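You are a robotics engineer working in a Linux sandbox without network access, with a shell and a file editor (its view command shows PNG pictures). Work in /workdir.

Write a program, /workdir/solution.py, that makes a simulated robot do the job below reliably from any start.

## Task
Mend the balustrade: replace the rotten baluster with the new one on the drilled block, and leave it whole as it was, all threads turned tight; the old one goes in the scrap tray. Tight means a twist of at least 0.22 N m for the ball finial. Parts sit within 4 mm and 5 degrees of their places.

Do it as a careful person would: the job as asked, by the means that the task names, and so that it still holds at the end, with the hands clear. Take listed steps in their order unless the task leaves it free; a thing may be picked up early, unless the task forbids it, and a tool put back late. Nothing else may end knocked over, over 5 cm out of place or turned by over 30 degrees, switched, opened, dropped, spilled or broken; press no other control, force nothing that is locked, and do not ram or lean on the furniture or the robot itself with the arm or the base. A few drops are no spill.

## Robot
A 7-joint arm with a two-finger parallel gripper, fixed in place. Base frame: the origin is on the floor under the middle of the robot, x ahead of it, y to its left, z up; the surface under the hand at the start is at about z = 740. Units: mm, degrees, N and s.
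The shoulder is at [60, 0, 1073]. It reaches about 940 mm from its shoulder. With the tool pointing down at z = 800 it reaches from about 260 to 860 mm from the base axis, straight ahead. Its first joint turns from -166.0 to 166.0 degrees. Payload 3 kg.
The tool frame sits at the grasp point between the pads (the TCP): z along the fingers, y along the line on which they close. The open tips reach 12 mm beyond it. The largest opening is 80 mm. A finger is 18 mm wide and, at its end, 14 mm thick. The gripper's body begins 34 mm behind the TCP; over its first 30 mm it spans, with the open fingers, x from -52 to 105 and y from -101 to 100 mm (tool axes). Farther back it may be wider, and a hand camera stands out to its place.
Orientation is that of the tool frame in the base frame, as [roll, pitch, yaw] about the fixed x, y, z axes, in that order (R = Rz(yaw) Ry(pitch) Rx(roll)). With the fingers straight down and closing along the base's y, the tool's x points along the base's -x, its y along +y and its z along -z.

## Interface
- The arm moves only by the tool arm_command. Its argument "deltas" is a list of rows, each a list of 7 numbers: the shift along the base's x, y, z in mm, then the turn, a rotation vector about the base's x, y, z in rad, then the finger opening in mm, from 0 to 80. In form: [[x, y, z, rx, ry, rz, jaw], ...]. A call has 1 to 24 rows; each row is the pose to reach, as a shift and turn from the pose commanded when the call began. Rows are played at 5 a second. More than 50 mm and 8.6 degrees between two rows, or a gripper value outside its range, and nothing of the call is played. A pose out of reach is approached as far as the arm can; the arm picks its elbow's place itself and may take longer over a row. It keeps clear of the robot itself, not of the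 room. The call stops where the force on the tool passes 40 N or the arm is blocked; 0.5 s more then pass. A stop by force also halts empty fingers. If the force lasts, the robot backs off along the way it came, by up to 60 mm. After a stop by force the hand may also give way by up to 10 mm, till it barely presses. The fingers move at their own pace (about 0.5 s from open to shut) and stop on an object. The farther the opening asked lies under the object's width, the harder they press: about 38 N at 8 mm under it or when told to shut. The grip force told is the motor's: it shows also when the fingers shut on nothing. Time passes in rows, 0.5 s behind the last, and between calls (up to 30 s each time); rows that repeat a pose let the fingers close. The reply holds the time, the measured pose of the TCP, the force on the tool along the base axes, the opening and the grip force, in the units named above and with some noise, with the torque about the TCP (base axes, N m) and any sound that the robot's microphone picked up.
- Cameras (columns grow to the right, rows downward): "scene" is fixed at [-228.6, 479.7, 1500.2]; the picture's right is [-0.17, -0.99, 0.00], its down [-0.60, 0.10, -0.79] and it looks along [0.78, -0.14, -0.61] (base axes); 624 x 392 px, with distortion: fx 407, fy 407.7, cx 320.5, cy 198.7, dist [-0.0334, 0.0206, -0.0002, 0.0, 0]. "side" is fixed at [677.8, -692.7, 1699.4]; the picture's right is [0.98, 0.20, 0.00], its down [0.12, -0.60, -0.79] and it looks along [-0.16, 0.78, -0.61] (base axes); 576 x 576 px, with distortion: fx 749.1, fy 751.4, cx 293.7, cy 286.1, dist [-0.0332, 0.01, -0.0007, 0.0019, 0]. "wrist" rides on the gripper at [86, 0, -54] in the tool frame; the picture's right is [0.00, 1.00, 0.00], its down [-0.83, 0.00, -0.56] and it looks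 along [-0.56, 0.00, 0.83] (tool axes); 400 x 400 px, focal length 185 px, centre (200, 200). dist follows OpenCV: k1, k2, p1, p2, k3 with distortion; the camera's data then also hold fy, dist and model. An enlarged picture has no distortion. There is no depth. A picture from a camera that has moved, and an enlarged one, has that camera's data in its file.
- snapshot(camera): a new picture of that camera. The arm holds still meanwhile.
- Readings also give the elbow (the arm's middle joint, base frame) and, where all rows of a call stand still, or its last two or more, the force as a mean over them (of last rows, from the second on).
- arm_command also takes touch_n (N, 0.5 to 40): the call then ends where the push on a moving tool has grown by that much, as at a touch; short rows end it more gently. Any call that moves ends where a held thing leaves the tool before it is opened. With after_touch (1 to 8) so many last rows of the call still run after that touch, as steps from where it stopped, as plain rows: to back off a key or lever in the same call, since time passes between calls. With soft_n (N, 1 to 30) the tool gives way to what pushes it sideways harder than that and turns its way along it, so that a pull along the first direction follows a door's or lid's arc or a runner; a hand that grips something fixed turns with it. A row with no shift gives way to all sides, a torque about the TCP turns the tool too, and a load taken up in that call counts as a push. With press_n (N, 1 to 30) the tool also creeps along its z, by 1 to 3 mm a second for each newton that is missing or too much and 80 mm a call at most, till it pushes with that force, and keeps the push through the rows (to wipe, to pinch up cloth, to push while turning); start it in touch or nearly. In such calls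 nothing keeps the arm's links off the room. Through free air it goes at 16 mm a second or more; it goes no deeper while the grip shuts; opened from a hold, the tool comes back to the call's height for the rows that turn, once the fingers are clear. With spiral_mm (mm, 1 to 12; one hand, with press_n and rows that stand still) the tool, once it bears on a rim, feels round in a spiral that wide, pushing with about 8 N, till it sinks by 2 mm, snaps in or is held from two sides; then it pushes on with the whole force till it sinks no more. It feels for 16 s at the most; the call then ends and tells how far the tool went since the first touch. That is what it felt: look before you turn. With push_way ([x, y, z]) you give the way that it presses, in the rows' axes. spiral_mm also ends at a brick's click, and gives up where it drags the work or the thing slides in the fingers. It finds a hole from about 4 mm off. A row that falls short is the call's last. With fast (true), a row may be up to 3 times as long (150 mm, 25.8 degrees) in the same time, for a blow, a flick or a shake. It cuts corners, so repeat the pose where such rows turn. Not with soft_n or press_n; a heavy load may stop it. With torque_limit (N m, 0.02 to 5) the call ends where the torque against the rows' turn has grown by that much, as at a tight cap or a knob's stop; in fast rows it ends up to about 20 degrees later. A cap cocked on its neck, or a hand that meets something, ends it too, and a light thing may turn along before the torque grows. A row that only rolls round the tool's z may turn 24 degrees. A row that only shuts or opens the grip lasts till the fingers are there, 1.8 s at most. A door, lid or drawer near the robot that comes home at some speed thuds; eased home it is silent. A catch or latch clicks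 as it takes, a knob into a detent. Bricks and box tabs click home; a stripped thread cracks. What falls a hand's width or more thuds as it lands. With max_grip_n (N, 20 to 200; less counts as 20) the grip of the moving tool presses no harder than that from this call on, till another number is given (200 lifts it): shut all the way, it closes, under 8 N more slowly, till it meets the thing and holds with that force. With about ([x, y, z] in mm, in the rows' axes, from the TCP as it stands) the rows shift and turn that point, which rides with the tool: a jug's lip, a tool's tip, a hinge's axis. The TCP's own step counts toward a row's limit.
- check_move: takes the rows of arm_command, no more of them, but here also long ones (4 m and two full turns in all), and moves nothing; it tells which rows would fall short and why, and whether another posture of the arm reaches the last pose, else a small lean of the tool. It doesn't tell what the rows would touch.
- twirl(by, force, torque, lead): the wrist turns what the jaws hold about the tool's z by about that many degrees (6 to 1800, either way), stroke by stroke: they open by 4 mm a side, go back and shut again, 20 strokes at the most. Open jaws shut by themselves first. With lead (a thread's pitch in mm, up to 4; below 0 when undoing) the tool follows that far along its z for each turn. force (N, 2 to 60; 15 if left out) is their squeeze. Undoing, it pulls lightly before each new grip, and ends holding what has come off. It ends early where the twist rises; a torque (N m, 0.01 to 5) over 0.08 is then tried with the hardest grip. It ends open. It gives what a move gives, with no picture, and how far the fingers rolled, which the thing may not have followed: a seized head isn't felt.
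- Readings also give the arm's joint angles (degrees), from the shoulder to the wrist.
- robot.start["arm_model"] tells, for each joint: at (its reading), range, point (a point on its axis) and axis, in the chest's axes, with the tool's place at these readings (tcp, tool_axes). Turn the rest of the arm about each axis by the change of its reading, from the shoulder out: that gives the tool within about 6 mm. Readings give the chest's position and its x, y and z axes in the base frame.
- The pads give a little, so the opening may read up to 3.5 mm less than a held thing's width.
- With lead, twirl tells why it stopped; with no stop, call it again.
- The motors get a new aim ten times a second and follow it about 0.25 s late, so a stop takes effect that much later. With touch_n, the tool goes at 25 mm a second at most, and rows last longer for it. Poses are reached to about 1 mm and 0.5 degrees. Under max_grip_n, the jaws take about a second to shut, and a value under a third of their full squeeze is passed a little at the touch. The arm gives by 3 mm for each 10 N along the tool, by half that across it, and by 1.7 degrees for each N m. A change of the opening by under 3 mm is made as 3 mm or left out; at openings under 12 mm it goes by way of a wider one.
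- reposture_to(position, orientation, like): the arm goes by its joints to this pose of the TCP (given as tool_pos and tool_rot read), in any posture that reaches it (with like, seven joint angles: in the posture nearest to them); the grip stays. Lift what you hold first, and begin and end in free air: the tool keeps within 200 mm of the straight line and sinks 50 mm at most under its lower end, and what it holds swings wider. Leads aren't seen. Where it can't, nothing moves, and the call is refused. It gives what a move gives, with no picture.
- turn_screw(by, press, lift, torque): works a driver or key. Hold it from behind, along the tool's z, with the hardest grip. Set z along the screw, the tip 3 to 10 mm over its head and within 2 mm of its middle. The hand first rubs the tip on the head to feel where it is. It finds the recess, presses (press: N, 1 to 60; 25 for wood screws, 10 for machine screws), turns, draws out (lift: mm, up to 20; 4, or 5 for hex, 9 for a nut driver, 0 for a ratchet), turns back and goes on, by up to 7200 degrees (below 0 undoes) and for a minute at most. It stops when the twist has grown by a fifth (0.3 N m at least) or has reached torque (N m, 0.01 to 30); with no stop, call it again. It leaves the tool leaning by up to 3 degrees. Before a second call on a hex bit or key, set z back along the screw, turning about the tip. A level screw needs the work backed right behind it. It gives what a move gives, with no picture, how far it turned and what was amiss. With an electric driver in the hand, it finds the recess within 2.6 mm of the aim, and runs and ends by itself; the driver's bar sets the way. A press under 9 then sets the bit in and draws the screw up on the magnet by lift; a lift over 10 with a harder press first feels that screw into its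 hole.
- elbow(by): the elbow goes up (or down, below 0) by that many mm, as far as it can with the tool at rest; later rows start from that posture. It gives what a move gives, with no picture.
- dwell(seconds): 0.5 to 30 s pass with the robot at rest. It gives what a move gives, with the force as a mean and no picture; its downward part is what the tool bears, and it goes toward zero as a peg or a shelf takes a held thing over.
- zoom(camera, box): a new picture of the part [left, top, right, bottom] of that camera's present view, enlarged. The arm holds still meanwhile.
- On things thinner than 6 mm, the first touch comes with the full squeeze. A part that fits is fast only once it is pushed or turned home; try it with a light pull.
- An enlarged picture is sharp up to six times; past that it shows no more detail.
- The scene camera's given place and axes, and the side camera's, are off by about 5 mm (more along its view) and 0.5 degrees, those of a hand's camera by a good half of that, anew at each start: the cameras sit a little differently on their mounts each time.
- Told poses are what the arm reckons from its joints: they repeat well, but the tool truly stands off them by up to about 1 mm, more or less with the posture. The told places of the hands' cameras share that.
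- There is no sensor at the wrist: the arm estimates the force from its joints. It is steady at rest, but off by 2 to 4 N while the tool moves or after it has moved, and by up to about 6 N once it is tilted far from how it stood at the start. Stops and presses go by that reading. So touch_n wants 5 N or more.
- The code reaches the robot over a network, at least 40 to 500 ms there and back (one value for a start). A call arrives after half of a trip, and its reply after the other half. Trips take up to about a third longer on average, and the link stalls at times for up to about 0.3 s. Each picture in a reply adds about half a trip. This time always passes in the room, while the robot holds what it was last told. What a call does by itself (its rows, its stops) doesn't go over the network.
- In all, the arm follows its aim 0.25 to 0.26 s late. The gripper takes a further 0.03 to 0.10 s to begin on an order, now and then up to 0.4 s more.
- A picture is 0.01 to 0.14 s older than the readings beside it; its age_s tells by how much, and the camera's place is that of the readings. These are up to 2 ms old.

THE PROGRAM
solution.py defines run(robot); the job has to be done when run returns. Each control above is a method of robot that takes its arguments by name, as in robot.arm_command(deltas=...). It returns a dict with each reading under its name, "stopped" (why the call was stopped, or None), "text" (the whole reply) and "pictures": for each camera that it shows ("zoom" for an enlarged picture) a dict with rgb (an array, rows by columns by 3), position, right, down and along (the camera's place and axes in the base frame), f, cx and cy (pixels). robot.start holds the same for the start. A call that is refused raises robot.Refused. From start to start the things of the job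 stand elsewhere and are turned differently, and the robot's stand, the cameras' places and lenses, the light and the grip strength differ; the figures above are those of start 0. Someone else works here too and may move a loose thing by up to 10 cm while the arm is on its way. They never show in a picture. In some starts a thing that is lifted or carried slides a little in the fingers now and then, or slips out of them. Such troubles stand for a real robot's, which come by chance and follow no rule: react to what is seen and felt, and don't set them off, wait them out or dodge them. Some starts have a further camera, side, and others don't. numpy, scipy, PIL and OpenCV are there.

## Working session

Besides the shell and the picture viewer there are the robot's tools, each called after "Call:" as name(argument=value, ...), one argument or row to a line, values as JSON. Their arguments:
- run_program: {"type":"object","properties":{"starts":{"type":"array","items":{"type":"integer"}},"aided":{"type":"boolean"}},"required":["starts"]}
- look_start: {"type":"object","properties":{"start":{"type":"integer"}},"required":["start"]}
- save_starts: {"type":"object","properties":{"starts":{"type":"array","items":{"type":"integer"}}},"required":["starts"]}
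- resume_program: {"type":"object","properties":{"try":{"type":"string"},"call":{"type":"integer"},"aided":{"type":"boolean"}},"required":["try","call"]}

Start 0 reads:
clock: 0.0
tool_pos: [478.0, 82.3, 1229.0]
tool_rot: [180.0, 0.0, 180.0]
ft_force: [0.0, 0.0, 0.0]
torque: [-0.01, 0.0, -0.01]
gripper_width: 80.0
gripper_force: 0.0
joint angles: [6.6, -23.9, 3.6, 120.0, 1.5, 83.9, 9.7]
elbow: [6.9, -0.9, 1394.8]
chest position: [0.1, -0.1, 1072.9]
chest axes: [[1.0, -0.0002, 0.0], [0.0002, 1.0, 0.0], [0.0, 0.0, 1.0]]
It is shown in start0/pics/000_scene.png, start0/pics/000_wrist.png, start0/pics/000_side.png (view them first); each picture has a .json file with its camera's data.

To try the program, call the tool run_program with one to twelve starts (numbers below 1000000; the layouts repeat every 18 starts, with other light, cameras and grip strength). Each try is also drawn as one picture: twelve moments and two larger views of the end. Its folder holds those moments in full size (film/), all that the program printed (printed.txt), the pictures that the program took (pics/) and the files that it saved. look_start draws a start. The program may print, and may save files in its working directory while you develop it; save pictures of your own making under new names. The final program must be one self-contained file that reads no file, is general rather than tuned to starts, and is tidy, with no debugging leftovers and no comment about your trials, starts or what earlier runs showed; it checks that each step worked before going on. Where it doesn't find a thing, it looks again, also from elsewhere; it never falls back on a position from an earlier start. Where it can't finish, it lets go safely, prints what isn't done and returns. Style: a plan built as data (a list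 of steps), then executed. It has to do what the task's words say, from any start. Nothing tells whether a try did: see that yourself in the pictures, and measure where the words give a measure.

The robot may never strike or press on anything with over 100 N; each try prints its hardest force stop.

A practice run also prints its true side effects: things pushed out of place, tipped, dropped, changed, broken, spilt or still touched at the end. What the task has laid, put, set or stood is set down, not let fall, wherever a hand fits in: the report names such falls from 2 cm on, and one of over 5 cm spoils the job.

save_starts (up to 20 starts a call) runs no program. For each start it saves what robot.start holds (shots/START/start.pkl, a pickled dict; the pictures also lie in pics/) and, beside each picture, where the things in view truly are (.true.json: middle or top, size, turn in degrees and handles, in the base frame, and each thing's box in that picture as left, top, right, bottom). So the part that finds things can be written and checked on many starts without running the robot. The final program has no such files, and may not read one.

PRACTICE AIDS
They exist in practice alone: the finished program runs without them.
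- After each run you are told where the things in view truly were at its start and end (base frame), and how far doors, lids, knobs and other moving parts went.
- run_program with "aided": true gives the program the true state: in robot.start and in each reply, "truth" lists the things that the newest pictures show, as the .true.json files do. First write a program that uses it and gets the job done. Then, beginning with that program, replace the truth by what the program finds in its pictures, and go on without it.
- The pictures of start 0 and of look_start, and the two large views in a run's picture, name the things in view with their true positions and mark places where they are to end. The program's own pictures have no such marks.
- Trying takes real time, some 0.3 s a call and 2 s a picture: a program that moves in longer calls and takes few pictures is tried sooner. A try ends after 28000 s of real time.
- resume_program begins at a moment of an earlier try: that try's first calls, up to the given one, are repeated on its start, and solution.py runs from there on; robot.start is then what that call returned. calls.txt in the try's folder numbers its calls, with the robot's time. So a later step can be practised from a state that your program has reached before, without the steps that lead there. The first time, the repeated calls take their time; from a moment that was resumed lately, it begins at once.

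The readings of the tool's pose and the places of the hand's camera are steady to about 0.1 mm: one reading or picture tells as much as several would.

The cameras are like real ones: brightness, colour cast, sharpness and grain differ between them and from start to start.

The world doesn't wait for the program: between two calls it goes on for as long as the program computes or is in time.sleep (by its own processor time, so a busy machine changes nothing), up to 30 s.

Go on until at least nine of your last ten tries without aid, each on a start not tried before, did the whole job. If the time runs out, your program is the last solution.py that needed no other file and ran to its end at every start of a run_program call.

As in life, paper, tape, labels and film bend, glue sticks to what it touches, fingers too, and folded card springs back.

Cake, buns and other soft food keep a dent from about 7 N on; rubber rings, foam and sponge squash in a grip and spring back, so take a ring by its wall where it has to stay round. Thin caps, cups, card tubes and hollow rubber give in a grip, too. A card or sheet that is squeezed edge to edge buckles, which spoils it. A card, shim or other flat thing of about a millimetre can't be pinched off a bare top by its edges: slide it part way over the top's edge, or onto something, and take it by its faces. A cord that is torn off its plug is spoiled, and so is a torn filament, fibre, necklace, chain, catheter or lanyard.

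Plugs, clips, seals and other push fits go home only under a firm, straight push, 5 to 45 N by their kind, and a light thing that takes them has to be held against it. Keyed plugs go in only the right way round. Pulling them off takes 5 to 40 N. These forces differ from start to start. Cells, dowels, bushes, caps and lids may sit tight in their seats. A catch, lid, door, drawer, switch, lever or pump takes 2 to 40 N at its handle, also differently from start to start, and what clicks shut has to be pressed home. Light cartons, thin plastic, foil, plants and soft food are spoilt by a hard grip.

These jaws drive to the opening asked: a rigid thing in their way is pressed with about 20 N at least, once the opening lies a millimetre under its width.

```bash
cd /workdir; ls -laR . | head -50; cat start0/pics/*.json
```

```text
.:
total 16
drwxr-xr-x  4 agent agent 4096 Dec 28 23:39 .
drwxr-xr-x 22 root  root  4096 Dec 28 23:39 ..
drwxr-xr-x  2 agent agent 4096 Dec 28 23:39 pics
drwxr-xr-x  3 agent agent 4096 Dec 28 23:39 start0

./pics:
total 8
drwxr-xr-x 2 agent agent 4096 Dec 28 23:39 .
drwxr-xr-x 4 agent agent 4096 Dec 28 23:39 ..

./start0:
total 12
drwxr-xr-x 3 agent agent 4096 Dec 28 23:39 .
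drwxr-xr-x 4 agent agent 4096 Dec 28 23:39 ..
drwxr-xr-x 2 agent agent 4096 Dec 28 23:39 pics

./start0/pics:
total 1196
drwxr-xr-x 2 agent agent   4096 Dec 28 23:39 .
drwxr-xr-x 3 agent agent   4096 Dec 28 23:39 ..
-rw-r--r-- 1 agent agent    274 Jan  1  1970 000_scene.json
-rw-r--r-- 1 agent agent 371298 Jan  1  1970 000_scene.png
-rw-r--r-- 1 agent agent    272 Jan  1  1970 000_side.json
-rw-r--r-- 1 agent agent 547462 Jan  1  1970 000_side.png
-rw-r--r-- 1 agent agent    191 Jan  1  1970 000_wrist.json
-rw-r--r-- 1 agent agent 280043 Jan  1  1970 000_wrist.png
{"position": [-228.6, 479.7, 1500.2], "right": [-0.1713, -0.9852, 0.0], "down": [-0.6008, 0.1045, -0.7925], "along": [0.7808, -0.1358, -0.6098], "f": 407.0, "cx": 320.5, "cy": 198.7, "fy": 407.7, "dist": [-0.0334, 0.0206, -0.0002, 0.0, 0], "model": "radial", "age_s": 0.047}{"position": [677.8, -692.7, 1699.4], "right": [0.9806, 0.196, 0.0], "down": [0.1193, -0.5971, -0.7933], "along": [-0.1555, 0.7779, -0.6089], "f": 749.1, "cx": 293.7, "cy": 286.1, "fy": 751.4, "dist": [-0.0332, 0.01, -0.0007, 0.0019, 0], "model": "radial", "age_s": 0.031}{"position": [392.3, 81.3, 1282.6], "right": [-0.0022, 1.0, 0.0002], "down": [0.8266, 0.0017, 0.5629], "along": [0.5629, 0.0014, -0.8266], "f": 185.2, "cx": 200.0, "cy": 200.0, "age_s": 0.02}
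```

View /workdir/start0/pics/000_scene.png

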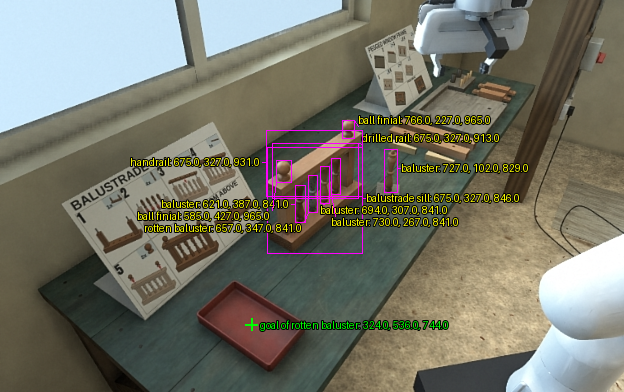

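View /workdir/start0/pics/000_wrist.png

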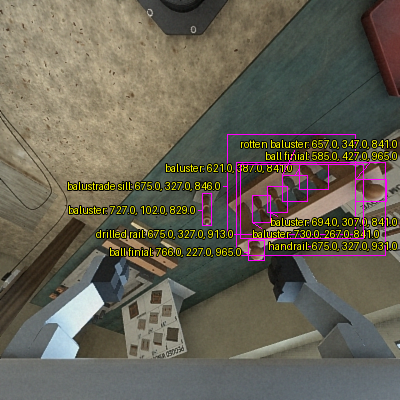

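View /workdir/start0/pics/000_side.png

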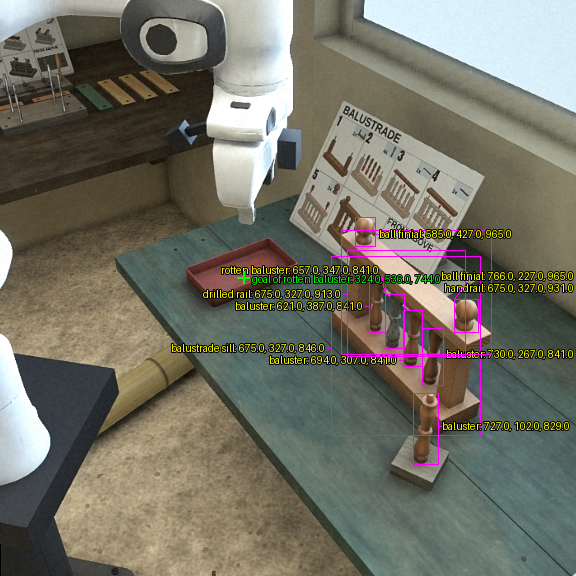

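Call:
save_starts(
  starts=[0,1,2,3,4,5,6,7,8,9,10,11,12,13,14,15,16,17],
)

```text
shots/0: start.pkl, pics/000_scene.true.json, pics/000_wrist.true.json, pics/000_side.true.json
shots/1: start.pkl, pics/000_scene.true.json, pics/000_wrist.true.json, pics/000_side.true.json
shots/2: start.pkl, pics/000_scene.true.json, pics/000_wrist.true.json, pics/000_side.true.json
shots/3: start.pkl, pics/000_scene.true.json, pics/000_wrist.true.json, pics/000_side.true.json
shots/4: start.pkl, pics/000_scene.true.json, pics/000_wrist.true.json, pics/000_side.true.json
shots/5: start.pkl, pics/000_scene.true.json, pics/000_wrist.true.json, pics/000_side.true.json
shots/6: start.pkl, pics/000_scene.true.json, pics/000_wrist.true.json, pics/000_side.true.json
shots/7: start.pkl, pics/000_scene.true.json, pics/000_wrist.true.json, pics/000_side.true.json
shots/8: start.pkl, pics/000_scene.true.json, pics/000_wrist.true.json, pics/000_side.true.json
shots/9: start.pkl, pics/000_scene.true.json, pics/000_wrist.true.json, pics/000_side.true.json
shots/10: start.pkl, pics/000_scene.true.json, pics/000_wrist.true.json, pics/000_side.true.json
shots/11: start.pkl, pics/000_scene.true.json, pics/000_wrist.true.json, pics/000_side.true.json
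shots/12: start.pkl, pics/000_scene.true.json, pics/000_wrist.true.json, pics/000_side.true.json
shots/13: start.pkl, pics/000_scene.true.json, pics/000_wrist.true.json, pics/000_side.true.json
shots/14: start.pkl, pics/000_scene.true.json, pics/000_wrist.true.json, pics/000_side.true.json
shots/15: start.pkl, pics/000_scene.true.json, pics/000_wrist.true.json, pics/000_side.true.json
shots/16: start.pkl, pics/000_scene.true.json, pics/000_wrist.true.json, pics/000_side.true.json
shots/17: start.pkl, pics/000_scene.true.json, pics/000_wrist.true.json, pics/000_side.true.json
```

```bash
cd /workdir; ls -R shots | head -40; cat shots/0/pics/*.true.json; nproc; free -g; python3 -c "import cv2,scipy,numpy,sys;print(cv2.__version__,scipy.__version__,numpy.__version__,sys.version)"; pip list 2>/dev/null
```

```text
shots:
0
1
10
11
12
13
14
15
16
17
2
3
4
5
6
7
8
9

shots/0:
pics
start.pkl

shots/0/pics:
000_scene.json
000_scene.png
000_scene.true.json
000_side.json
000_side.png
000_side.true.json
000_wrist.json
000_wrist.png
000_wrist.true.json

shots/1:
pics
start.pkl

shots/1/pics:
{"time_s": 0.0, "things": [{"name": "balustrade sill", "centre": [675.0, 327.0, 846.0], "size": [330.0, 85.0, 211.0], "yaw": -48.0, "tilt": 0, "foot_top_z": [740.0, 951.0], "box": [267, 147, 362, 253]}, {"name": "baluster", "centre": [621.0, 387.0, 841.0], "size": [26.0, 26.0, 155.0], "yaw": -48.0, "tilt": 0, "foot_top_z": [763.0, 918.0], "box": [295, 185, 305, 222]}, {"name": "baluster", "centre": [727.0, 102.0, 829.0], "size": [26.0, 26.0, 155.0], "yaw": -20.0, "tilt": 0, "foot_top_z": [751.0, 906.0], "box": [384, 149, 397, 192]}, {"name": "baluster", "centre": [694.0, 307.0, 841.0], "size": [26.0, 26.0, 155.0], "yaw": -48.0, "tilt": 0, "foot_top_z": [763.0, 918.0], "box": [320, 166, 329, 203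]}, {"name": "baluster", "centre": [730.0, 267.0, 841.0], "size": [26.0, 26.0, 155.0], "yaw": -48.0, "tilt": 0, "foot_top_z": [763.0, 918.0], "box": [331, 158, 340, 194]}, {"name": "drilled rail", "centre": [675.0, 327.0, 913.0], "size": [320.0, 38.0, 14.0], "yaw": -48.0, "tilt": 0, "foot_top_z": [906.0, 920.0], "box": [272, 143, 358, 198]}, {"name": "handrail", "centre": [675.0, 327.0, 931.0], "size": [345.0, 50.0, 22.0], "yaw": -48.0, "tilt": 0, "foot_top_z": [920.0, 942.0], "box": [266, 130, 362, 196]}, {"name": "ball finial", "centre": [585.0, 427.0, 965.0], "size": [34.0, 34.0, 46.0], "yaw": -48.0, "tilt": 0, "foot_top_z": [942.0, 987.0], "box": [276, 160, 291, 182]}, {"name": "ball finial", "centre": [766.0, 227.0, 965.0], "size": [34.0, 34.0, 46.0], "yaw": -48.0, "tilt": 0, "foot_top_z": [942.0, 987.0], "box": [342, 120, 354, 138]}, {"name": "rotten baluster", "centre": [657.0, 347.0, 841.0], "size": [26.0, 26.0, 155.0], "yaw": -48.0, "tilt": 0, "foot_top_z": [763.0, 918.0], "box": [308, 175, 317, 212]}, {"name": "scrap tray", "top": [324.0, 536.0, 744.0], "size": [104.0, 194.0], "yaw": -45.0}]}{"time_s": 0.0, "things": [{"name": "balustrade sill", "centre": [675.0, 327.0, 846.0], "size": [330.0, 85.0, 211.0], "yaw": -48.0, "tilt": 0, "foot_top_z": [740.0, 951.0], "box": [331, 256, 480, 435]}, {"name": "baluster", "centre": [621.0, 387.0, 841.0], "size": [26.0, 26.0, 155.0], "yaw": -48.0, "tilt": 0, "foot_top_z": [763.0, 918.0], "box": [369, 278, 385, 332]}, {"name": "baluster", "centre": [727.0, 102.0, 829.0], "size": [26.0, 26.0, 155.0], "yaw": -20.0, "tilt": 0, "foot_top_z": [751.0, 906.0], "box": [413, 393, 438, 464]}, {"name": "baluster", "centre": [694.0, 307.0, 841.0], "size": [26.0, 26.0, 155.0], "yaw": -48.0, "tilt": 0, "foot_top_z": [763.0, 918.0], "box":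 [403, 310, 422, 366]}, {"name": "baluster", "centre": [730.0, 267.0, 841.0], "size": [26.0, 26.0, 155.0], "yaw": -48.0, "tilt": 0, "foot_top_z": [763.0, 918.0], "box": [422, 328, 443, 385]}, {"name": "drilled rail", "centre": [675.0, 327.0, 913.0], "size": [320.0, 38.0, 14.0], "yaw": -48.0, "tilt": 0, "foot_top_z": [906.0, 920.0], "box": [347, 250, 465, 356]}, {"name": "handrail", "centre": [675.0, 327.0, 931.0], "size": [345.0, 50.0, 22.0], "yaw": -48.0, "tilt": 0, "foot_top_z": [920.0, 942.0], "box": [341, 230, 491, 354]}, {"name": "ball finial", "centre": [585.0, 427.0, 965.0], "size": [34.0, 34.0, 46.0], "yaw": -48.0, "tilt": 0, "foot_top_z": [942.0, 987.0], "box": [355, 217, 375, 246]}, {"name": "ball finial", "centre": [766.0, 227.0, 965.0], "size": [34.0, 34.0, 46.0], "yaw": -48.0, "tilt": 0, "foot_top_z": [942.0, 987.0], "box": [454, 299, 478, 332]}, {"name": "rotten baluster", "centre": [657.0, 347.0, 841.0], "size": [26.0, 26.0, 155.0], "yaw": -48.0, "tilt": 0, "foot_top_z": [763.0, 918.0], "box": [385, 294, 404, 348]}, {"name": "scrap tray", "top": [324.0, 536.0, 744.0], "size": [104.0, 194.0], "yaw": -45.0}]}{"time_s": 0.0, "things": [{"name": "balustrade sill", "centre": [675.0, 327.0, 846.0], "size": [330.0, 85.0, 211.0], "yaw": -48.0, "tilt": 0, "foot_top_z": [740.0, 951.0], "box": [227, 134, 355, 234]}, {"name": "baluster", "centre": [621.0, 387.0, 841.0], "size": [26.0, 26.0, 155.0], "yaw": -48.0, "tilt": 0, "foot_top_z": [763.0, 918.0], "box": [299, 164, 328, 189]}, {"name": "baluster", "centre": [727.0, 102.0, 829.0], "size": [26.0, 26.0, 155.0], "yaw": -20.0, "tilt": 0, "foot_top_z": [751.0, 906.0], "box": [202, 193, 211, 225]}, {"name": "baluster", "centre": [694.0, 307.0, 841.0], "size": [26.0, 26.0, 155.0], "yaw": -48.0, "tilt": 0, "foot_top_z": [763.0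, 918.0], "box": [267, 186, 287, 212]}, {"name": "baluster", "centre": [730.0, 267.0, 841.0], "size": [26.0, 26.0, 155.0], "yaw": -48.0, "tilt": 0, "foot_top_z": [763.0, 918.0], "box": [252, 195, 270, 222]}, {"name": "drilled rail", "centre": [675.0, 327.0, 913.0], "size": [320.0, 38.0, 14.0], "yaw": -48.0, "tilt": 0, "foot_top_z": [906.0, 920.0], "box": [240, 164, 363, 238]}, {"name": "handrail", "centre": [675.0, 327.0, 931.0], "size": [345.0, 50.0, 22.0], "yaw": -48.0, "tilt": 0, "foot_top_z": [920.0, 942.0], "box": [236, 162, 385, 255]}, {"name": "ball finial", "centre": [585.0, 427.0, 965.0], "size": [34.0, 34.0, 46.0], "yaw": -48.0, "tilt": 0, "foot_top_z": [942.0, 987.0], "box": [355, 179, 386, 201]}, {"name": "ball finial", "centre": [766.0, 227.0, 965.0], "size": [34.0, 34.0, 46.0], "yaw": -48.0, "tilt": 0, "foot_top_z": [942.0, 987.0], "box": [248, 240, 264, 260]}, {"name": "rotten baluster", "centre": [657.0, 347.0, 841.0], "size": [26.0, 26.0, 155.0], "yaw": -48.0, "tilt": 0, "foot_top_z": [763.0, 918.0], "box": [282, 175, 307, 201]}, {"name": "scrap tray", "top": [324.0, 536.0, 744.0], "size": [104.0, 194.0], "yaw": -45.0}]}2
               total        used        free      shared  buff/cache   available
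Mem:               3           0           3           0           0           3
Swap:              0           0           0
4.12.0 1.16.1 2.3.5 3.13.15 (main, Aug  5 2026, 12:25:43) [GCC 15.3.0]
```

```bash
cd /workdir; cat > /tmp/a.py <<'E'
import json,pickle,glob,numpy as np
for s in range(18):
    st=pickle.load(open(f'shots/{s}/start.pkl','rb'))
    if s==0:
        for k,v in st.items():
            if k!='pictures': print(k,v)
        print({k:(v if k!='rgb' else v.shape) for k,v in st['pictures']['scene'].items()})
    print('---',s,st['tool_pos'],st['tool_rot'],st.get('chest_position'),{k:(v['position'],v['rgb'].shape,v['f']) for k,v in st['pictures'].items()})
    th={}
    for f in glob.glob(f'shots/{s}/pics/*.true.json'):
        for t in json.load(open(f))['things']:
            th[(t['name'],tuple(t.get('centre',t.get('top'))))]=t
    for k in sorted(th):
        t=th[k];print('   ',k,t['size'],t['yaw'],t.get('foot_top_z'))
E
python3 /tmp/a.py
```

```text
stopped None
text clock: 0.0
tool_pos: [478.0, 82.3, 1229.0]
tool_rot: [180.0, 0.0, 180.0]
ft_force: [0.0, 0.0, 0.0]
torque: [-0.01, 0.0, -0.01]
gripper_width: 80.0
gripper_force: 0.0
joint angles: [6.6, -23.9, 3.6, 120.0, 1.5, 83.9, 9.7]
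elbow: [6.9, -0.9, 1394.8]
chest position: [0.1, -0.1, 1072.9]
chest axes: [[1.0, -0.0002, 0.0], [0.0002, 1.0, 0.0], [0.0, 0.0, 1.0]]
clock 0.0
tool_pos [478.0, 82.3, 1229.0]
tool_rot [180.0, 0.0, 180.0]
ft_force [0.0, 0.0, 0.0]
torque [-0.01, 0.0, -0.01]
gripper_width 80.0
gripper_force 0.0
joint angles [6.6, -23.9, 3.6, 120.0, 1.5, 83.9, 9.7]
elbow [6.9, -0.9, 1394.8]
chest position [0.1, -0.1, 1072.9]
chest axes [[1.0, -0.0002, 0.0], [0.0002, 1.0, 0.0], [0.0, 0.0, 1.0]]
arm_model {'at': [6.61, -23.92, 3.62, 120.04, 1.49, 83.87, 9.73], 'range': [[-164.0, 164.0], [-99.0, 99.0], [-164.0, 164.0], [6.0, 174.0], [-164.0, 164.0], [-33.0, 179.0], [-209.0, 119.0]], 'point': [[60.0, 0.0, 0.0], [60.0, 0.0, 0.0], [-67.3, -14.7, 288.9], [6.9, -0.9, 322.2], [391.5, 67.4, 363.0], [391.5, 67.4, 363.0], [478.2, 82.3, 256.0]], 'axis': [[0.0, 0.0, 1.0], [-0.1151, 0.9934, 0.0], [-0.4027, -0.0467, 0.9141], [-0.1722, 0.9847, -0.0256], [0.9798, 0.1686, -0.1073], [-0.1695, 0.9855, 0.0002], [-0.0006, 0.0001, -1.0]], 'slides': [False, False, False, False, False, False, False], 'tcp': [478.1, 82.4, 156.0], 'tool_axes': [[-1.0, -0.0005, 0.0006], [-0.0005, 1.0, 0.0001], [-0.0006, 0.0001, -1.0]]}
{'position': array([-228.6,  479.7, 1500.2]), 'right': array([-0.1713, -0.9852,  0.    ]), 'down': array([-0.6008,  0.1045, -0.7925]), 'along': array([ 0.7808, -0.1358, -0.6098]), 'f': 407.0, 'cx': 320.5, 'cy': 198.7, 'fy': 407.7, 'dist': array([-0.0334,  0.0206, -0.0002,  0.    ,  0.    ]), 'model': 'radial', 'age_s': 0.047, 'rgb': (392, 624, 3)}
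--- 0 [478.0, 82.3, 1229.0] [180.0, 0.0, 180.0] None {'scene': (array([-228.6,  479.7, 1500.2]), (392, 624, 3), 407.0), 'wrist': (array([ 392.3,   81.3, 1282.6]), (400, 400, 3), 185.2), 'side': (array([ 677.8, -692.7, 1699.4]), (576, 576, 3), 749.1)}
    ('ball finial', (585.0, 427.0, 965.0)) [34.0, 34.0, 46.0] -48.0 [942.0, 987.0]
    ('ball finial', (766.0, 227.0, 965.0)) [34.0, 34.0, 46.0] -48.0 [942.0, 987.0]
    ('baluster', (621.0, 387.0, 841.0)) [26.0, 26.0, 155.0] -48.0 [763.0, 918.0]
    ('baluster', (694.0, 307.0, 841.0)) [26.0, 26.0, 155.0] -48.0 [763.0, 918.0]
    ('baluster', (727.0, 102.0, 829.0)) [26.0, 26.0, 155.0] -20.0 [751.0, 906.0]
    ('baluster', (730.0, 267.0, 841.0)) [26.0, 26.0, 155.0] -48.0 [763.0, 918.0]
    ('balustrade sill', (675.0, 327.0, 846.0)) [330.0, 85.0, 211.0] -48.0 [740.0, 951.0]
    ('drilled rail', (675.0, 327.0, 913.0)) [320.0, 38.0, 14.0] -48.0 [906.0, 920.0]
    ('handrail', (675.0, 327.0, 931.0)) [345.0, 50.0, 22.0] -48.0 [920.0, 942.0]
    ('rotten baluster', (657.0, 347.0, 841.0)) [26.0, 26.0, 155.0] -48.0 [763.0, 918.0]
    ('scrap tray', (324.0, 536.0, 744.0)) [104.0, 194.0] -45.0 None
--- 1 [407.6, 263.1, 1231.2] [-180.0, 0.0, -180.0] None {'scene': (array([-337.1,  419.4, 1478. ]), (392, 624, 3), 510.1), 'wrist': (array([ 320.7,  262. , 1284.7]), (400, 400, 3), 185.2), 'side': (array([-972.1,  513.3, 1865.9]), (576, 576, 3), 749.1)}
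    ('ball finial', (716.0, 428.0, 965.0)) [34.0, 34.0, 46.0] -61.0 [942.0, 987.0]
    ('ball finial', (848.0, 192.0, 965.0)) [34.0, 34.0, 46.0] -61.0 [942.0, 987.0]
    ('baluster', (522.0, 147.0, 829.0)) [26.0, 26.0, 155.0] -54.0 [751.0, 906.0]
    ('baluster', (743.0, 381.0, 841.0)) [26.0, 26.0, 155.0] -61.0 [763.0, 918.0]
    ('baluster', (796.0, 287.0, 841.0)) [26.0, 26.0, 155.0] -61.0 [763.0, 918.0]
    ('baluster', (822.0, 239.0, 841.0)) [26.0, 26.0, 155.0] -61.0 [763.0, 918.0]
    ('balustrade sill', (782.0, 310.0, 846.0)) [330.0, 85.0, 211.0] -61.0 [740.0, 951.0]
    ('drilled rail', (782.0, 310.0, 913.0)) [320.0, 38.0, 14.0] -61.0 [906.0, 920.0]
    ('handrail', (782.0, 310.0, 931.0)) [345.0, 50.0, 22.0] -61.0 [920.0, 942.0]
    ('rotten baluster', (769.0, 334.0, 841.0)) [26.0, 26.0, 155.0] -61.0 [763.0, 918.0]
    ('scrap tray', (452.0, 442.0, 744.0)) [104.0, 194.0] -26.0 None
--- 2 [273.1, 488.6, 1141.6] [180.0, 0.0, -180.0] None {'scene': (array([ 766.2, -859.7, 1659. ]), (392, 624, 3), 510.1), 'wrist': (array([ 187.6,  488.3, 1195.1]), (400, 400, 3), 185.2), 'side': (array([  956.4, -1605.3,  2125.9]), (576, 576, 3), 749.1)}
    ('ball finial', (603.0, 239.0, 965.0)) [34.0, 34.0, 46.0] -24.0 [942.0, 987.0]
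    ('ball finial', (851.0, 131.0, 965.0)) [34.0, 34.0, 46.0] -24.0 [942.0, 987.0]
    ('baluster', (599.0, 42.0, 829.0)) [26.0, 26.0, 155.0] -67.0 [751.0, 906.0]
    ('baluster', (653.0, 217.0, 841.0)) [26.0, 26.0, 155.0] -24.0 [763.0, 918.0]
    ('baluster', (752.0, 174.0, 841.0)) [26.0, 26.0, 155.0] -24.0 [763.0, 918.0]
    ('baluster', (801.0, 152.0, 841.0)) [26.0, 26.0, 155.0] -24.0 [763.0, 918.0]
    ('balustrade sill', (727.0, 185.0, 846.0)) [330.0, 85.0, 211.0] -24.0 [740.0, 951.0]
    ('drilled rail', (727.0, 185.0, 913.0)) [320.0, 38.0, 14.0] -24.0 [906.0, 920.0]
    ('handrail', (727.0, 185.0, 931.0)) [345.0, 50.0, 22.0] -24.0 [920.0, 942.0]
    ('rotten baluster', (702.0, 196.0, 841.0)) [26.0, 26.0, 155.0] -24.0 [763.0, 918.0]
    ('scrap tray', (359.0, 430.0, 744.0)) [104.0, 194.0] -45.0 None
    ('scrap tray', (359.0, 430.0, 755.0)) [120.0, 210.0, 30.0] -45.0 [740.0, 770.0]
--- 3 [511.8, 79.0, 1136.9] [180.0, 0.0, -180.0] None {'scene': (array([-616.2,  683.1, 1642.8]), (392, 624, 3), 481.8), 'wrist': (array([ 424.7,   78.7, 1190.6]), (400, 400, 3), 185.2), 'side': (array([ 119.6,  -74.6, 1843.2]), (576, 576, 3), 632.2)}
    ('ball finial', (352.0, 623.0, 965.0)) [34.0, 34.0, 46.0] -32.0 [942.0, 987.0]
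    ('ball finial', (581.0, 481.0, 965.0)) [34.0, 34.0, 46.0] -32.0 [942.0, 987.0]
    ('baluster', (246.0, 515.0, 829.0)) [26.0, 26.0, 155.0] -65.0 [751.0, 906.0]
    ('baluster', (398.0, 595.0, 841.0)) [26.0, 26.0, 155.0] -32.0 [763.0, 918.0]
    ('baluster', (489.0, 538.0, 841.0)) [26.0, 26.0, 155.0] -32.0 [763.0, 918.0]
    ('baluster', (535.0, 509.0, 841.0)) [26.0, 26.0, 155.0] -32.0 [763.0, 918.0]
    ('balustrade sill', (466.0, 552.0, 846.0)) [330.0, 85.0, 211.0] -32.0 [740.0, 951.0]
    ('cramp wedge', (458.0, 218.0, 752.0)) [100.0, 28.0, 24.0] 45.0 [740.0, 764.0]
    ('drilled rail', (466.0, 552.0, 913.0)) [320.0, 38.0, 14.0] -32.0 [906.0, 920.0]
    ('frame stile', (571.0, 218.0, 755.0)) [300.0, 40.0, 30.0] -135.0 [740.0, 770.0]
    ('handrail', (466.0, 552.0, 931.0)) [345.0, 50.0, 22.0] -32.0 [920.0, 942.0]
    ('rotten baluster', (444.0, 566.0, 841.0)) [26.0, 26.0, 155.0] -32.0 [763.0, 918.0]
    ('scrap tray', (79.0, 720.0, 744.0)) [104.0, 194.0] 138.0 None
--- 4 [405.7, 70.6, 1195.9] [180.0, 0.0, -180.0] None {'scene': (array([ 139. , -623.5, 1729.1]), (392, 624, 3), 464.6), 'wrist': (array([ 318.5,   71.5, 1249.4]), (400, 400, 3), 185.2), 'side': (array([  -97.2, -1012.6,  2325.4]), (576, 576, 3), 749.1)}
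    ('ball finial', (562.0, -235.0, 965.0)) [34.0, 34.0, 46.0] -81.0 [942.0, 987.0]
    ('ball finial', (602.0, -502.0, 965.0)) [34.0, 34.0, 46.0] -81.0 [942.0, 987.0]
    ('baluster', (380.0, -298.0, 829.0)) [26.0, 26.0, 155.0] -53.0 [751.0, 906.0]
    ('baluster', (570.0, -288.0, 841.0)) [26.0, 26.0, 155.0] -81.0 [763.0, 918.0]
    ('baluster', (586.0, -395.0, 841.0)) [26.0, 26.0, 155.0] -81.0 [763.0, 918.0]
    ('baluster', (594.0, -448.0, 841.0)) [26.0, 26.0, 155.0] -81.0 [763.0, 918.0]
    ('balustrade sill', (582.0, -368.0, 846.0)) [330.0, 85.0, 211.0] -81.0 [740.0, 951.0]
    ('drilled rail', (582.0, -368.0, 913.0)) [320.0, 38.0, 14.0] -81.0 [906.0, 920.0]
    ('handrail', (582.0, -368.0, 931.0)) [345.0, 50.0, 22.0] -81.0 [920.0, 942.0]
    ('rotten baluster', (578.0, -342.0, 841.0)) [26.0, 26.0, 155.0] -81.0 [763.0, 918.0]
    ('scrap tray', (458.0, 150.0, 744.0)) [104.0, 194.0] -90.0 None
--- 5 [412.4, 202.7, 1182.5] [179.9, 0.0, 179.9] None {'scene': (array([ 352.3, 1048.7, 1678.1]), (392, 624, 3), 352.7), 'wrist': (array([ 326.4,  203.4, 1236.2]), (400, 400, 3), 185.2), 'side': (array([ -18.6,  359.4, 1883.9]), (576, 576, 3), 545.8)}
    ('ball finial', (464.0, 411.0, 965.0)) [34.0, 34.0, 46.0] -28.0 [942.0, 987.0]
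    ('ball finial', (703.0, 285.0, 965.0)) [34.0, 34.0, 46.0] -28.0 [942.0, 987.0]
    ('baluster', (409.0, 222.0, 829.0)) [26.0, 26.0, 155.0] -10.0 [751.0, 906.0]
    ('baluster', (512.0, 386.0, 841.0)) [26.0, 26.0, 155.0] -28.0 [763.0, 918.0]
    ('baluster', (607.0, 335.0, 841.0)) [26.0, 26.0, 155.0] -28.0 [763.0, 918.0]
    ('baluster', (655.0, 310.0, 841.0)) [26.0, 26.0, 155.0] -28.0 [763.0, 918.0]
    ('balustrade sill', (584.0, 348.0, 846.0)) [330.0, 85.0, 211.0] -28.0 [740.0, 951.0]
    ('drilled block', (409.0, 222.0, 752.0)) [70.0, 70.0, 24.0] -10.0 [740.0, 764.0]
    ('drilled rail', (584.0, 348.0, 913.0)) [320.0, 38.0, 14.0] -28.0 [906.0, 920.0]
    ('handrail', (584.0, 348.0, 931.0)) [345.0, 50.0, 22.0] -28.0 [920.0, 942.0]
    ('rotten baluster', (560.0, 361.0, 841.0)) [26.0, 26.0, 155.0] -28.0 [763.0, 918.0]
    ('scrap tray', (41.0, 677.0, 744.0)) [104.0, 194.0] -45.0 None
--- 6 [341.9, 256.6, 1134.4] [179.9, 0.0, 180.0] None {'scene': (array([ 265. , -450.6, 1466.3]), (392, 624, 3), 510.1), 'wrist': (array([ 256.5,  256.5, 1188.1]), (400, 400, 3), 185.2), 'side': (array([   78.9, -1501.6,  2116.7]), (576, 576, 3), 749.1)}
    ('ball finial', (563.0, 367.0, 965.0)) [34.0, 34.0, 46.0] -16.0 [942.0, 987.0]
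    ('ball finial', (822.0, 292.0, 965.0)) [34.0, 34.0, 46.0] -16.0 [942.0, 987.0]
    ('baluster', (505.0, 138.0, 829.0)) [26.0, 26.0, 155.0] -71.0 [751.0, 906.0]
    ('baluster', (614.0, 352.0, 841.0)) [26.0, 26.0, 155.0] -16.0 [763.0, 918.0]
    ('baluster', (718.0, 322.0, 841.0)) [26.0, 26.0, 155.0] -16.0 [763.0, 918.0]
    ('baluster', (770.0, 307.0, 841.0)) [26.0, 26.0, 155.0] -16.0 [763.0, 918.0]
    ('balustrade sill', (692.0, 330.0, 846.0)) [330.0, 85.0, 211.0] -16.0 [740.0, 951.0]
    ('drilled block', (505.0, 138.0, 752.0)) [70.0, 70.0, 24.0] -71.0 [740.0, 764.0]
    ('drilled rail', (692.0, 330.0, 913.0)) [320.0, 38.0, 14.0] -16.0 [906.0, 920.0]
    ('handrail', (692.0, 330.0, 931.0)) [345.0, 50.0, 22.0] -16.0 [920.0, 942.0]
    ('rotten baluster', (666.0, 337.0, 841.0)) [26.0, 26.0, 155.0] -16.0 [763.0, 918.0]
    ('scrap tray', (253.0, 536.0, 744.0)) [104.0, 194.0] -45.0 None
--- 7 [380.7, 8.9, 1151.3] [-179.8, 0.1, -179.7] None {'scene': (array([-558.4,  579.7, 1964.5]), (392, 624, 3), 489.8), 'wrist': (array([ 293.5,    9.1, 1204.8]), (400, 400, 3), 185.2), 'side': (array([-1496.2,   695.3,  2253.5]), (576, 576, 3), 749.1)}
    ('ball finial', (555.0, 615.0, 965.0)) [34.0, 34.0, 46.0] -70.0 [942.0, 987.0]
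    ('ball finial', (645.0, 361.0, 965.0)) [34.0, 34.0, 46.0] -70.0 [942.0, 987.0]
    ('baluster', (358.0, 276.0, 829.0)) [26.0, 26.0, 155.0] -29.0 [751.0, 906.0]
    ('baluster', (573.0, 565.0, 841.0)) [26.0, 26.0, 155.0] -70.0 [763.0, 918.0]
    ('baluster', (609.0, 463.0, 841.0)) [26.0, 26.0, 155.0] -70.0 [763.0, 918.0]
    ('baluster', (627.0, 412.0, 841.0)) [26.0, 26.0, 155.0] -70.0 [763.0, 918.0]
    ('balustrade sill', (600.0, 488.0, 846.0)) [330.0, 85.0, 211.0] -70.0 [740.0, 951.0]
    ('drilled rail', (600.0, 488.0, 913.0)) [320.0, 38.0, 14.0] -70.0 [906.0, 920.0]
    ('handrail', (600.0, 488.0, 931.0)) [345.0, 50.0, 22.0] -70.0 [920.0, 942.0]
    ('rotten baluster', (591.0, 514.0, 841.0)) [26.0, 26.0, 155.0] -70.0 [763.0, 918.0]
    ('scrap tray', (41.0, 677.0, 744.0)) [104.0, 194.0] -45.0 None
--- 8 [531.7, -125.1, 1179.0] [-179.9, 0.1, -179.9] None {'scene': (array([-343.6,  662.1, 1442.5]), (392, 624, 3), 410.5), 'wrist': (array([ 446.1, -124.6, 1232.8]), (400, 400, 3), 185.2), 'side': (array([-951.4,  911.8, 1804.2]), (576, 576, 3), 749.1)}
    ('ball finial', (711.0, 459.0, 965.0)) [34.0, 34.0, 46.0] -88.0 [942.0, 987.0]
    ('ball finial', (720.0, 189.0, 965.0)) [34.0, 34.0, 46.0] -88.0 [942.0, 987.0]
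    ('baluster', (533.0, 134.0, 829.0)) [26.0, 26.0, 155.0] -11.0 [751.0, 906.0]
    ('baluster', (713.0, 405.0, 841.0)) [26.0, 26.0, 155.0] -88.0 [763.0, 918.0]
    ('baluster', (716.0, 297.0, 841.0)) [26.0, 26.0, 155.0] -88.0 [763.0, 918.0]
    ('baluster', (718.0, 243.0, 841.0)) [26.0, 26.0, 155.0] -88.0 [763.0, 918.0]
    ('balustrade sill', (715.0, 324.0, 846.0)) [330.0, 85.0, 211.0] -88.0 [740.0, 951.0]
    ('drilled rail', (715.0, 324.0, 913.0)) [320.0, 38.0, 14.0] -88.0 [906.0, 920.0]
    ('handrail', (715.0, 324.0, 931.0)) [345.0, 50.0, 22.0] -88.0 [920.0, 942.0]
    ('rotten baluster', (714.0, 351.0, 841.0)) [26.0, 26.0, 155.0] -88.0 [763.0, 918.0]
    ('scrap tray', (253.0, 536.0, 744.0)) [104.0, 194.0] -45.0 None
--- 9 [536.1, 6.7, 1161.8] [180.0, 0.0, 180.0] None {'scene': (array([-234.5,  380.2, 1764.5]), (392, 624, 3), 435.0), 'wrist': (array([ 450.9,    6.9, 1215.3]), (400, 400, 3), 185.2), 'side': (array([-846. ,  317.4, 2218.6]), (576, 576, 3), 749.1)}
    ('ball finial', (592.0, 465.0, 965.0)) [34.0, 34.0, 46.0] -54.0 [942.0, 987.0]
    ('ball finial', (751.0, 248.0, 965.0)) [34.0, 34.0, 46.0] -54.0 [942.0, 987.0]
    ('baluster', (409.0, 327.0, 829.0)) [26.0, 26.0, 155.0] -57.0 [751.0, 906.0]
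    ('baluster', (624.0, 422.0, 841.0)) [26.0, 26.0, 155.0] -54.0 [763.0, 918.0]
    ('baluster', (687.0, 335.0, 841.0)) [26.0, 26.0, 155.0] -54.0 [763.0, 918.0]
    ('baluster', (719.0, 291.0, 841.0)) [26.0, 26.0, 155.0] -54.0 [763.0, 918.0]
    ('balustrade sill', (671.0, 356.0, 846.0)) [330.0, 85.0, 211.0] -54.0 [740.0, 951.0]
    ('drilled rail', (671.0, 356.0, 913.0)) [320.0, 38.0, 14.0] -54.0 [906.0, 920.0]
    ('handrail', (671.0, 356.0, 931.0)) [345.0, 50.0, 22.0] -54.0 [920.0, 942.0]
    ('rotten baluster', (655.0, 378.0, 841.0)) [26.0, 26.0, 155.0] -54.0 [763.0, 918.0]
    ('scrap tray', (183.0, 748.0, 744.0)) [104.0, 194.0] -45.0 None
--- 10 [452.2, -176.4, 1145.2] [-180.0, 0.0, 179.9] None {'scene': (array([-174.1,  775.6, 1472.8]), (392, 624, 3), 366.6), 'wrist': (array([ 366.9, -176.3, 1198.7]), (400, 400, 3), 185.2), 'side': (array([-938.8,  664. , 1859.2]), (576, 576, 3), 749.1)}
    ('ball finial', (760.0, 366.0, 965.0)) [34.0, 34.0, 46.0] -71.0 [942.0, 987.0]
    ('ball finial', (846.0, 110.0, 965.0)) [34.0, 34.0, 46.0] -71.0 [942.0, 987.0]
    ('baluster', (595.0, 38.0, 829.0)) [26.0, 26.0, 155.0] -79.0 [751.0, 906.0]
    ('baluster', (777.0, 315.0, 841.0)) [26.0, 26.0, 155.0] -71.0 [763.0, 918.0]
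    ('baluster', (812.0, 212.0, 841.0)) [26.0, 26.0, 155.0] -71.0 [763.0, 918.0]
    ('baluster', (829.0, 161.0, 841.0)) [26.0, 26.0, 155.0] -71.0 [763.0, 918.0]
    ('balustrade sill', (803.0, 238.0, 846.0)) [330.0, 85.0, 211.0] -71.0 [740.0, 951.0]
    ('drilled rail', (803.0, 238.0, 913.0)) [320.0, 38.0, 14.0] -71.0 [906.0, 920.0]
    ('handrail', (803.0, 238.0, 931.0)) [345.0, 50.0, 22.0] -71.0 [920.0, 942.0]
    ('rotten baluster', (795.0, 264.0, 841.0)) [26.0, 26.0, 155.0] -71.0 [763.0, 918.0]
    ('scrap tray', (431.0, 332.0, 744.0)) [104.0, 194.0] -176.0 None
--- 11 [379.7, 3.1, 1174.4] [-179.9, 0.0, 179.9] None {'scene': (array([  66.1, -929.7, 1845.9]), (392, 624, 3), 510.1), 'wrist': (array([ 292.6,    2.7, 1228. ]), (400, 400, 3), 185.2), 'side': (array([ -454.2, -1659.6,  2158.4]), (576, 576, 3), 749.1)}
    ('ball finial', (577.0, -130.0, 965.0)) [34.0, 34.0, 46.0] -46.0 [942.0, 987.0]
    ('ball finial', (763.0, -325.0, 965.0)) [34.0, 34.0, 46.0] -46.0 [942.0, 987.0]
    ('baluster', (585.0, -516.0, 829.0)) [26.0, 26.0, 155.0] -61.0 [751.0, 906.0]
    ('baluster', (614.0, -169.0, 841.0)) [26.0, 26.0, 155.0] -46.0 [763.0, 918.0]
    ('baluster', (689.0, -247.0, 841.0)) [26.0, 26.0, 155.0] -46.0 [763.0, 918.0]
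    ('baluster', (726.0, -286.0, 841.0)) [26.0, 26.0, 155.0] -46.0 [763.0, 918.0]
    ('balustrade sill', (670.0, -227.0, 846.0)) [330.0, 85.0, 211.0] -46.0 [740.0, 951.0]
    ('drilled rail', (670.0, -227.0, 913.0)) [320.0, 38.0, 14.0] -46.0 [906.0, 920.0]
    ('handrail', (670.0, -227.0, 931.0)) [345.0, 50.0, 22.0] -46.0 [920.0, 942.0]
    ('rotten baluster', (651.0, -208.0, 841.0)) [26.0, 26.0, 155.0] -46.0 [763.0, 918.0]
    ('scrap tray', (608.0, 100.0, 744.0)) [104.0, 194.0] -90.0 None
--- 12 [333.9, 390.2, 1191.7] [179.9, -0.1, 179.9] None {'scene': (array([-778.6,  607.8, 2000.9]), (392, 624, 3), 510.1), 'wrist': (array([ 248.6,  391. , 1245. ]), (400, 400, 3), 185.2), 'side': (array([-129.9,  757.3, 1494.6]), (576, 576, 3), 616.4)}
    ('ball finial', (481.0, 542.0, 965.0)) [34.0, 34.0, 46.0] -75.0 [942.0, 987.0]
    ('ball finial', (551.0, 281.0, 965.0)) [34.0, 34.0, 46.0] -75.0 [942.0, 987.0]
    ('baluster', (495.0, 490.0, 841.0)) [26.0, 26.0, 155.0] -75.0 [763.0, 918.0]
    ('baluster', (523.0, 385.0, 841.0)) [26.0, 26.0, 155.0] -75.0 [763.0, 918.0]
    ('baluster', (537.0, 333.0, 841.0)) [26.0, 26.0, 155.0] -75.0 [763.0, 918.0]
    ('baluster', (721.0, 227.0, 829.0)) [26.0, 26.0, 155.0] -67.0 [751.0, 906.0]
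    ('balustrade sill', (516.0, 411.0, 846.0)) [330.0, 85.0, 211.0] -75.0 [740.0, 951.0]
    ('drilled rail', (516.0, 411.0, 913.0)) [320.0, 38.0, 14.0] -75.0 [906.0, 920.0]
    ('handrail', (516.0, 411.0, 931.0)) [345.0, 50.0, 22.0] -75.0 [920.0, 942.0]
    ('rotten baluster', (509.0, 437.0, 841.0)) [26.0, 26.0, 155.0] -75.0 [763.0, 918.0]
    ('scrap tray', (289.0, 571.0, 744.0)) [104.0, 194.0] -45.0 None
--- 13 [288.6, 298.6, 1191.2] [-179.9, 0.0, -179.9] None {'scene': (array([ 158.5,  797.7, 1639.7]), (392, 624, 3), 310.2), 'wrist': (array([ 202.4,  299.8, 1244.9]), (400, 400, 3), 185.2), 'side': (array([ 769.5, -876.1, 2122.6]), (576, 576, 3), 749.1)}
    ('ball finial', (750.0, 30.0, 965.0)) [34.0, 34.0, 46.0] -118.0 [942.0, 987.0]
    ('ball finial', (877.0, 268.0, 965.0)) [34.0, 34.0, 46.0] -118.0 [942.0, 987.0]
    ('baluster', (596.0, 176.0, 829.0)) [26.0, 26.0, 155.0] -55.0 [751.0, 906.0]
    ('baluster', (775.0, 78.0, 841.0)) [26.0, 26.0, 155.0] -118.0 [763.0, 918.0]
    ('baluster', (801.0, 126.0, 841.0)) [26.0, 26.0, 155.0] -118.0 [763.0, 918.0]
    ('baluster', (852.0, 221.0, 841.0)) [26.0, 26.0, 155.0] -118.0 [763.0, 918.0]
    ('balustrade sill', (814.0, 149.0, 846.0)) [330.0, 85.0, 211.0] -118.0 [740.0, 951.0]
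    ('drilled rail', (814.0, 149.0, 913.0)) [320.0, 38.0, 14.0] -118.0 [906.0, 920.0]
    ('handrail', (814.0, 149.0, 931.0)) [345.0, 50.0, 22.0] -118.0 [920.0, 942.0]
    ('rotten baluster', (826.0, 173.0, 841.0)) [26.0, 26.0, 155.0] -118.0 [763.0, 918.0]
    ('scrap tray', (450.0, 303.0, 744.0)) [104.0, 194.0] 127.0 None
--- 14 [525.7, 50.6, 1127.8] [-180.0, 0.0, -180.0] None {'scene': (array([  963.8, -1118.8,  1827.4]), (392, 624, 3), 510.1), 'wrist': (array([ 438.7,   49.5, 1181.4]), (400, 400, 3), 185.2), 'side': (array([ 747.1, -513.4, 1441.4]), (576, 576, 3), 673.0)}
    ('ball finial', (402.0, 233.0, 965.0)) [34.0, 34.0, 46.0] 4.0 [942.0, 987.0]
    ('ball finial', (671.0, 253.0, 965.0)) [34.0, 34.0, 46.0] 4.0 [942.0, 987.0]
    ('baluster', (456.0, 237.0, 841.0)) [26.0, 26.0, 155.0] 4.0 [763.0, 918.0]
    ('baluster', (563.0, 245.0, 841.0)) [26.0, 26.0, 155.0] 4.0 [763.0, 918.0]
    ('baluster', (617.0, 249.0, 841.0)) [26.0, 26.0, 155.0] 4.0 [763.0, 918.0]
    ('baluster', (675.0, -28.0, 829.0)) [26.0, 26.0, 155.0] -70.0 [751.0, 906.0]
    ('balustrade sill', (536.0, 243.0, 846.0)) [330.0, 85.0, 211.0] 4.0 [740.0, 951.0]
    ('drilled block', (675.0, -28.0, 752.0)) [70.0, 70.0, 24.0] -70.0 [740.0, 764.0]
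    ('drilled rail', (536.0, 243.0, 913.0)) [320.0, 38.0, 14.0] 4.0 [906.0, 920.0]
    ('handrail', (536.0, 243.0, 931.0)) [345.0, 50.0, 22.0] 4.0 [920.0, 942.0]
    ('rotten baluster', (509.0, 241.0, 841.0)) [26.0, 26.0, 155.0] 4.0 [763.0, 918.0]
--- 15 [123.7, -471.7, 1227.1] [180.0, 0.0, -179.9] None {'scene': (array([-442.3, -487.6, 1501.3]), (392, 624, 3), 510.1), 'wrist': (array([  36.9, -471.8, 1280.9]), (400, 400, 3), 185.2), 'side': (array([ 437.9,  344.4, 1957.5]), (576, 576, 3), 749.1)}
    ('ball finial', (209.0, -317.0, 965.0)) [34.0, 34.0, 46.0] -85.0 [942.0, 987.0]
    ('ball finial', (232.0, -586.0, 965.0)) [34.0, 34.0, 46.0] -85.0 [942.0, 987.0]
    ('baluster', (109.0, -619.0, 829.0)) [26.0, 26.0, 155.0] -143.0 [751.0, 906.0]
    ('baluster', (213.0, -371.0, 841.0)) [26.0, 26.0, 155.0] -85.0 [763.0, 918.0]
    ('baluster', (223.0, -478.0, 841.0)) [26.0, 26.0, 155.0] -85.0 [763.0, 918.0]
    ('baluster', (227.0, -532.0, 841.0)) [26.0, 26.0, 155.0] -85.0 [763.0, 918.0]
    ('balustrade sill', (220.0, -451.0, 846.0)) [330.0, 85.0, 211.0] -85.0 [740.0, 951.0]
    ('drilled rail', (220.0, -451.0, 913.0)) [320.0, 38.0, 14.0] -85.0 [906.0, 920.0]
    ('handrail', (220.0, -451.0, 931.0)) [345.0, 50.0, 22.0] -85.0 [920.0, 942.0]
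    ('rotten baluster', (218.0, -425.0, 841.0)) [26.0, 26.0, 155.0] -85.0 [763.0, 918.0]
    ('scrap tray', (395.0, -253.0, 744.0)) [104.0, 194.0] -135.0 None
--- 16 [416.3, 249.6, 1197.6] [180.0, 0.0, 179.9] None {'scene': (array([-464.1,  811.9, 1578.9]), (392, 624, 3), 510.1), 'wrist': (array([ 330.6,  248.7, 1251.4]), (400, 400, 3), 185.2), 'side': (array([-1375.9,   453.5,  2002.7]), (576, 576, 3), 749.1)}
    ('ball finial', (552.0, 249.0, 965.0)) [34.0, 34.0, 46.0] -105.0 [942.0, 987.0]
    ('ball finial', (622.0, 510.0, 965.0)) [34.0, 34.0, 46.0] -105.0 [942.0, 987.0]
    ('baluster', (566.0, 301.0, 841.0)) [26.0, 26.0, 155.0] -105.0 [763.0, 918.0]
    ('baluster', (580.0, 353.0, 841.0)) [26.0, 26.0, 155.0] -105.0 [763.0, 918.0]
    ('baluster', (608.0, 458.0, 841.0)) [26.0, 26.0, 155.0] -105.0 [763.0, 918.0]
    ('baluster', (751.0, 48.0, 829.0)) [26.0, 26.0, 155.0] -62.0 [751.0, 906.0]
    ('balustrade sill', (587.0, 379.0, 846.0)) [330.0, 85.0, 211.0] -105.0 [740.0, 951.0]
    ('drilled rail', (587.0, 379.0, 913.0)) [320.0, 38.0, 14.0] -105.0 [906.0, 920.0]
    ('handrail', (587.0, 379.0, 931.0)) [345.0, 50.0, 22.0] -105.0 [920.0, 942.0]
    ('rotten baluster', (594.0, 405.0, 841.0)) [26.0, 26.0, 155.0] -105.0 [763.0, 918.0]
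    ('scrap tray', (395.0, 536.0, 744.0)) [104.0, 194.0] -45.0 None
--- 17 [399.6, 94.0, 1190.0] [-179.9, -0.1, -179.9] None {'scene': (array([ 671.3, -512.5, 1423.4]), (392, 624, 3), 510.1), 'wrist': (array([ 314.3,   94.5, 1243.6]), (400, 400, 3), 185.2), 'side': (array([-296.4,  287.1, 1423.3]), (576, 576, 3), 572.8)}
    ('ball finial', (398.0, 287.0, 965.0)) [34.0, 34.0, 46.0] -47.0 [942.0, 987.0]
    ('ball finial', (583.0, 90.0, 965.0)) [34.0, 34.0, 46.0] -47.0 [942.0, 987.0]
    ('baluster', (435.0, 248.0, 841.0)) [26.0, 26.0, 155.0] -47.0 [763.0, 918.0]
    ('baluster', (509.0, 169.0, 841.0)) [26.0, 26.0, 155.0] -47.0 [763.0, 918.0]
    ('baluster', (546.0, 129.0, 841.0)) [26.0, 26.0, 155.0] -47.0 [763.0, 918.0]
    ('baluster', (747.0, 67.0, 829.0)) [26.0, 26.0, 155.0] -26.0 [751.0, 906.0]
    ('balustrade sill', (491.0, 188.0, 846.0)) [330.0, 85.0, 211.0] -47.0 [740.0, 951.0]
    ('drilled rail', (491.0, 188.0, 913.0)) [320.0, 38.0, 14.0] -47.0 [906.0, 920.0]
    ('handrail', (491.0, 188.0, 931.0)) [345.0, 50.0, 22.0] -47.0 [920.0, 942.0]
    ('rotten baluster', (472.0, 208.0, 841.0)) [26.0, 26.0, 155.0] -47.0 [763.0, 918.0]
    ('scrap tray', (289.0, 430.0, 744.0)) [104.0, 194.0] -45.0 None
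```

```bash
cd /workdir; mkdir -p dev; cat > /tmp/m.py <<'E'
import cv2,numpy as np
for k in range(3):
    ims=[cv2.resize(cv2.imread(f'shots/{s}/pics/000_scene.png'),(624,392)) for s in range(6*k,6*k+6)]
    cv2.imwrite(f'dev/sc{k}.png',np.vstack([np.hstack(ims[i*2:i*2+2]) for i in range(3)]))
ims=[cv2.imread(f'shots/{s}/pics/000_wrist.png') for s in range(18)]
cv2.imwrite('dev/wr.png',np.vstack([np.hstack(ims[i*6:i*6+6]) for i in range(3)]))
E
python3 /tmp/m.py
```

```text
(no output)
```

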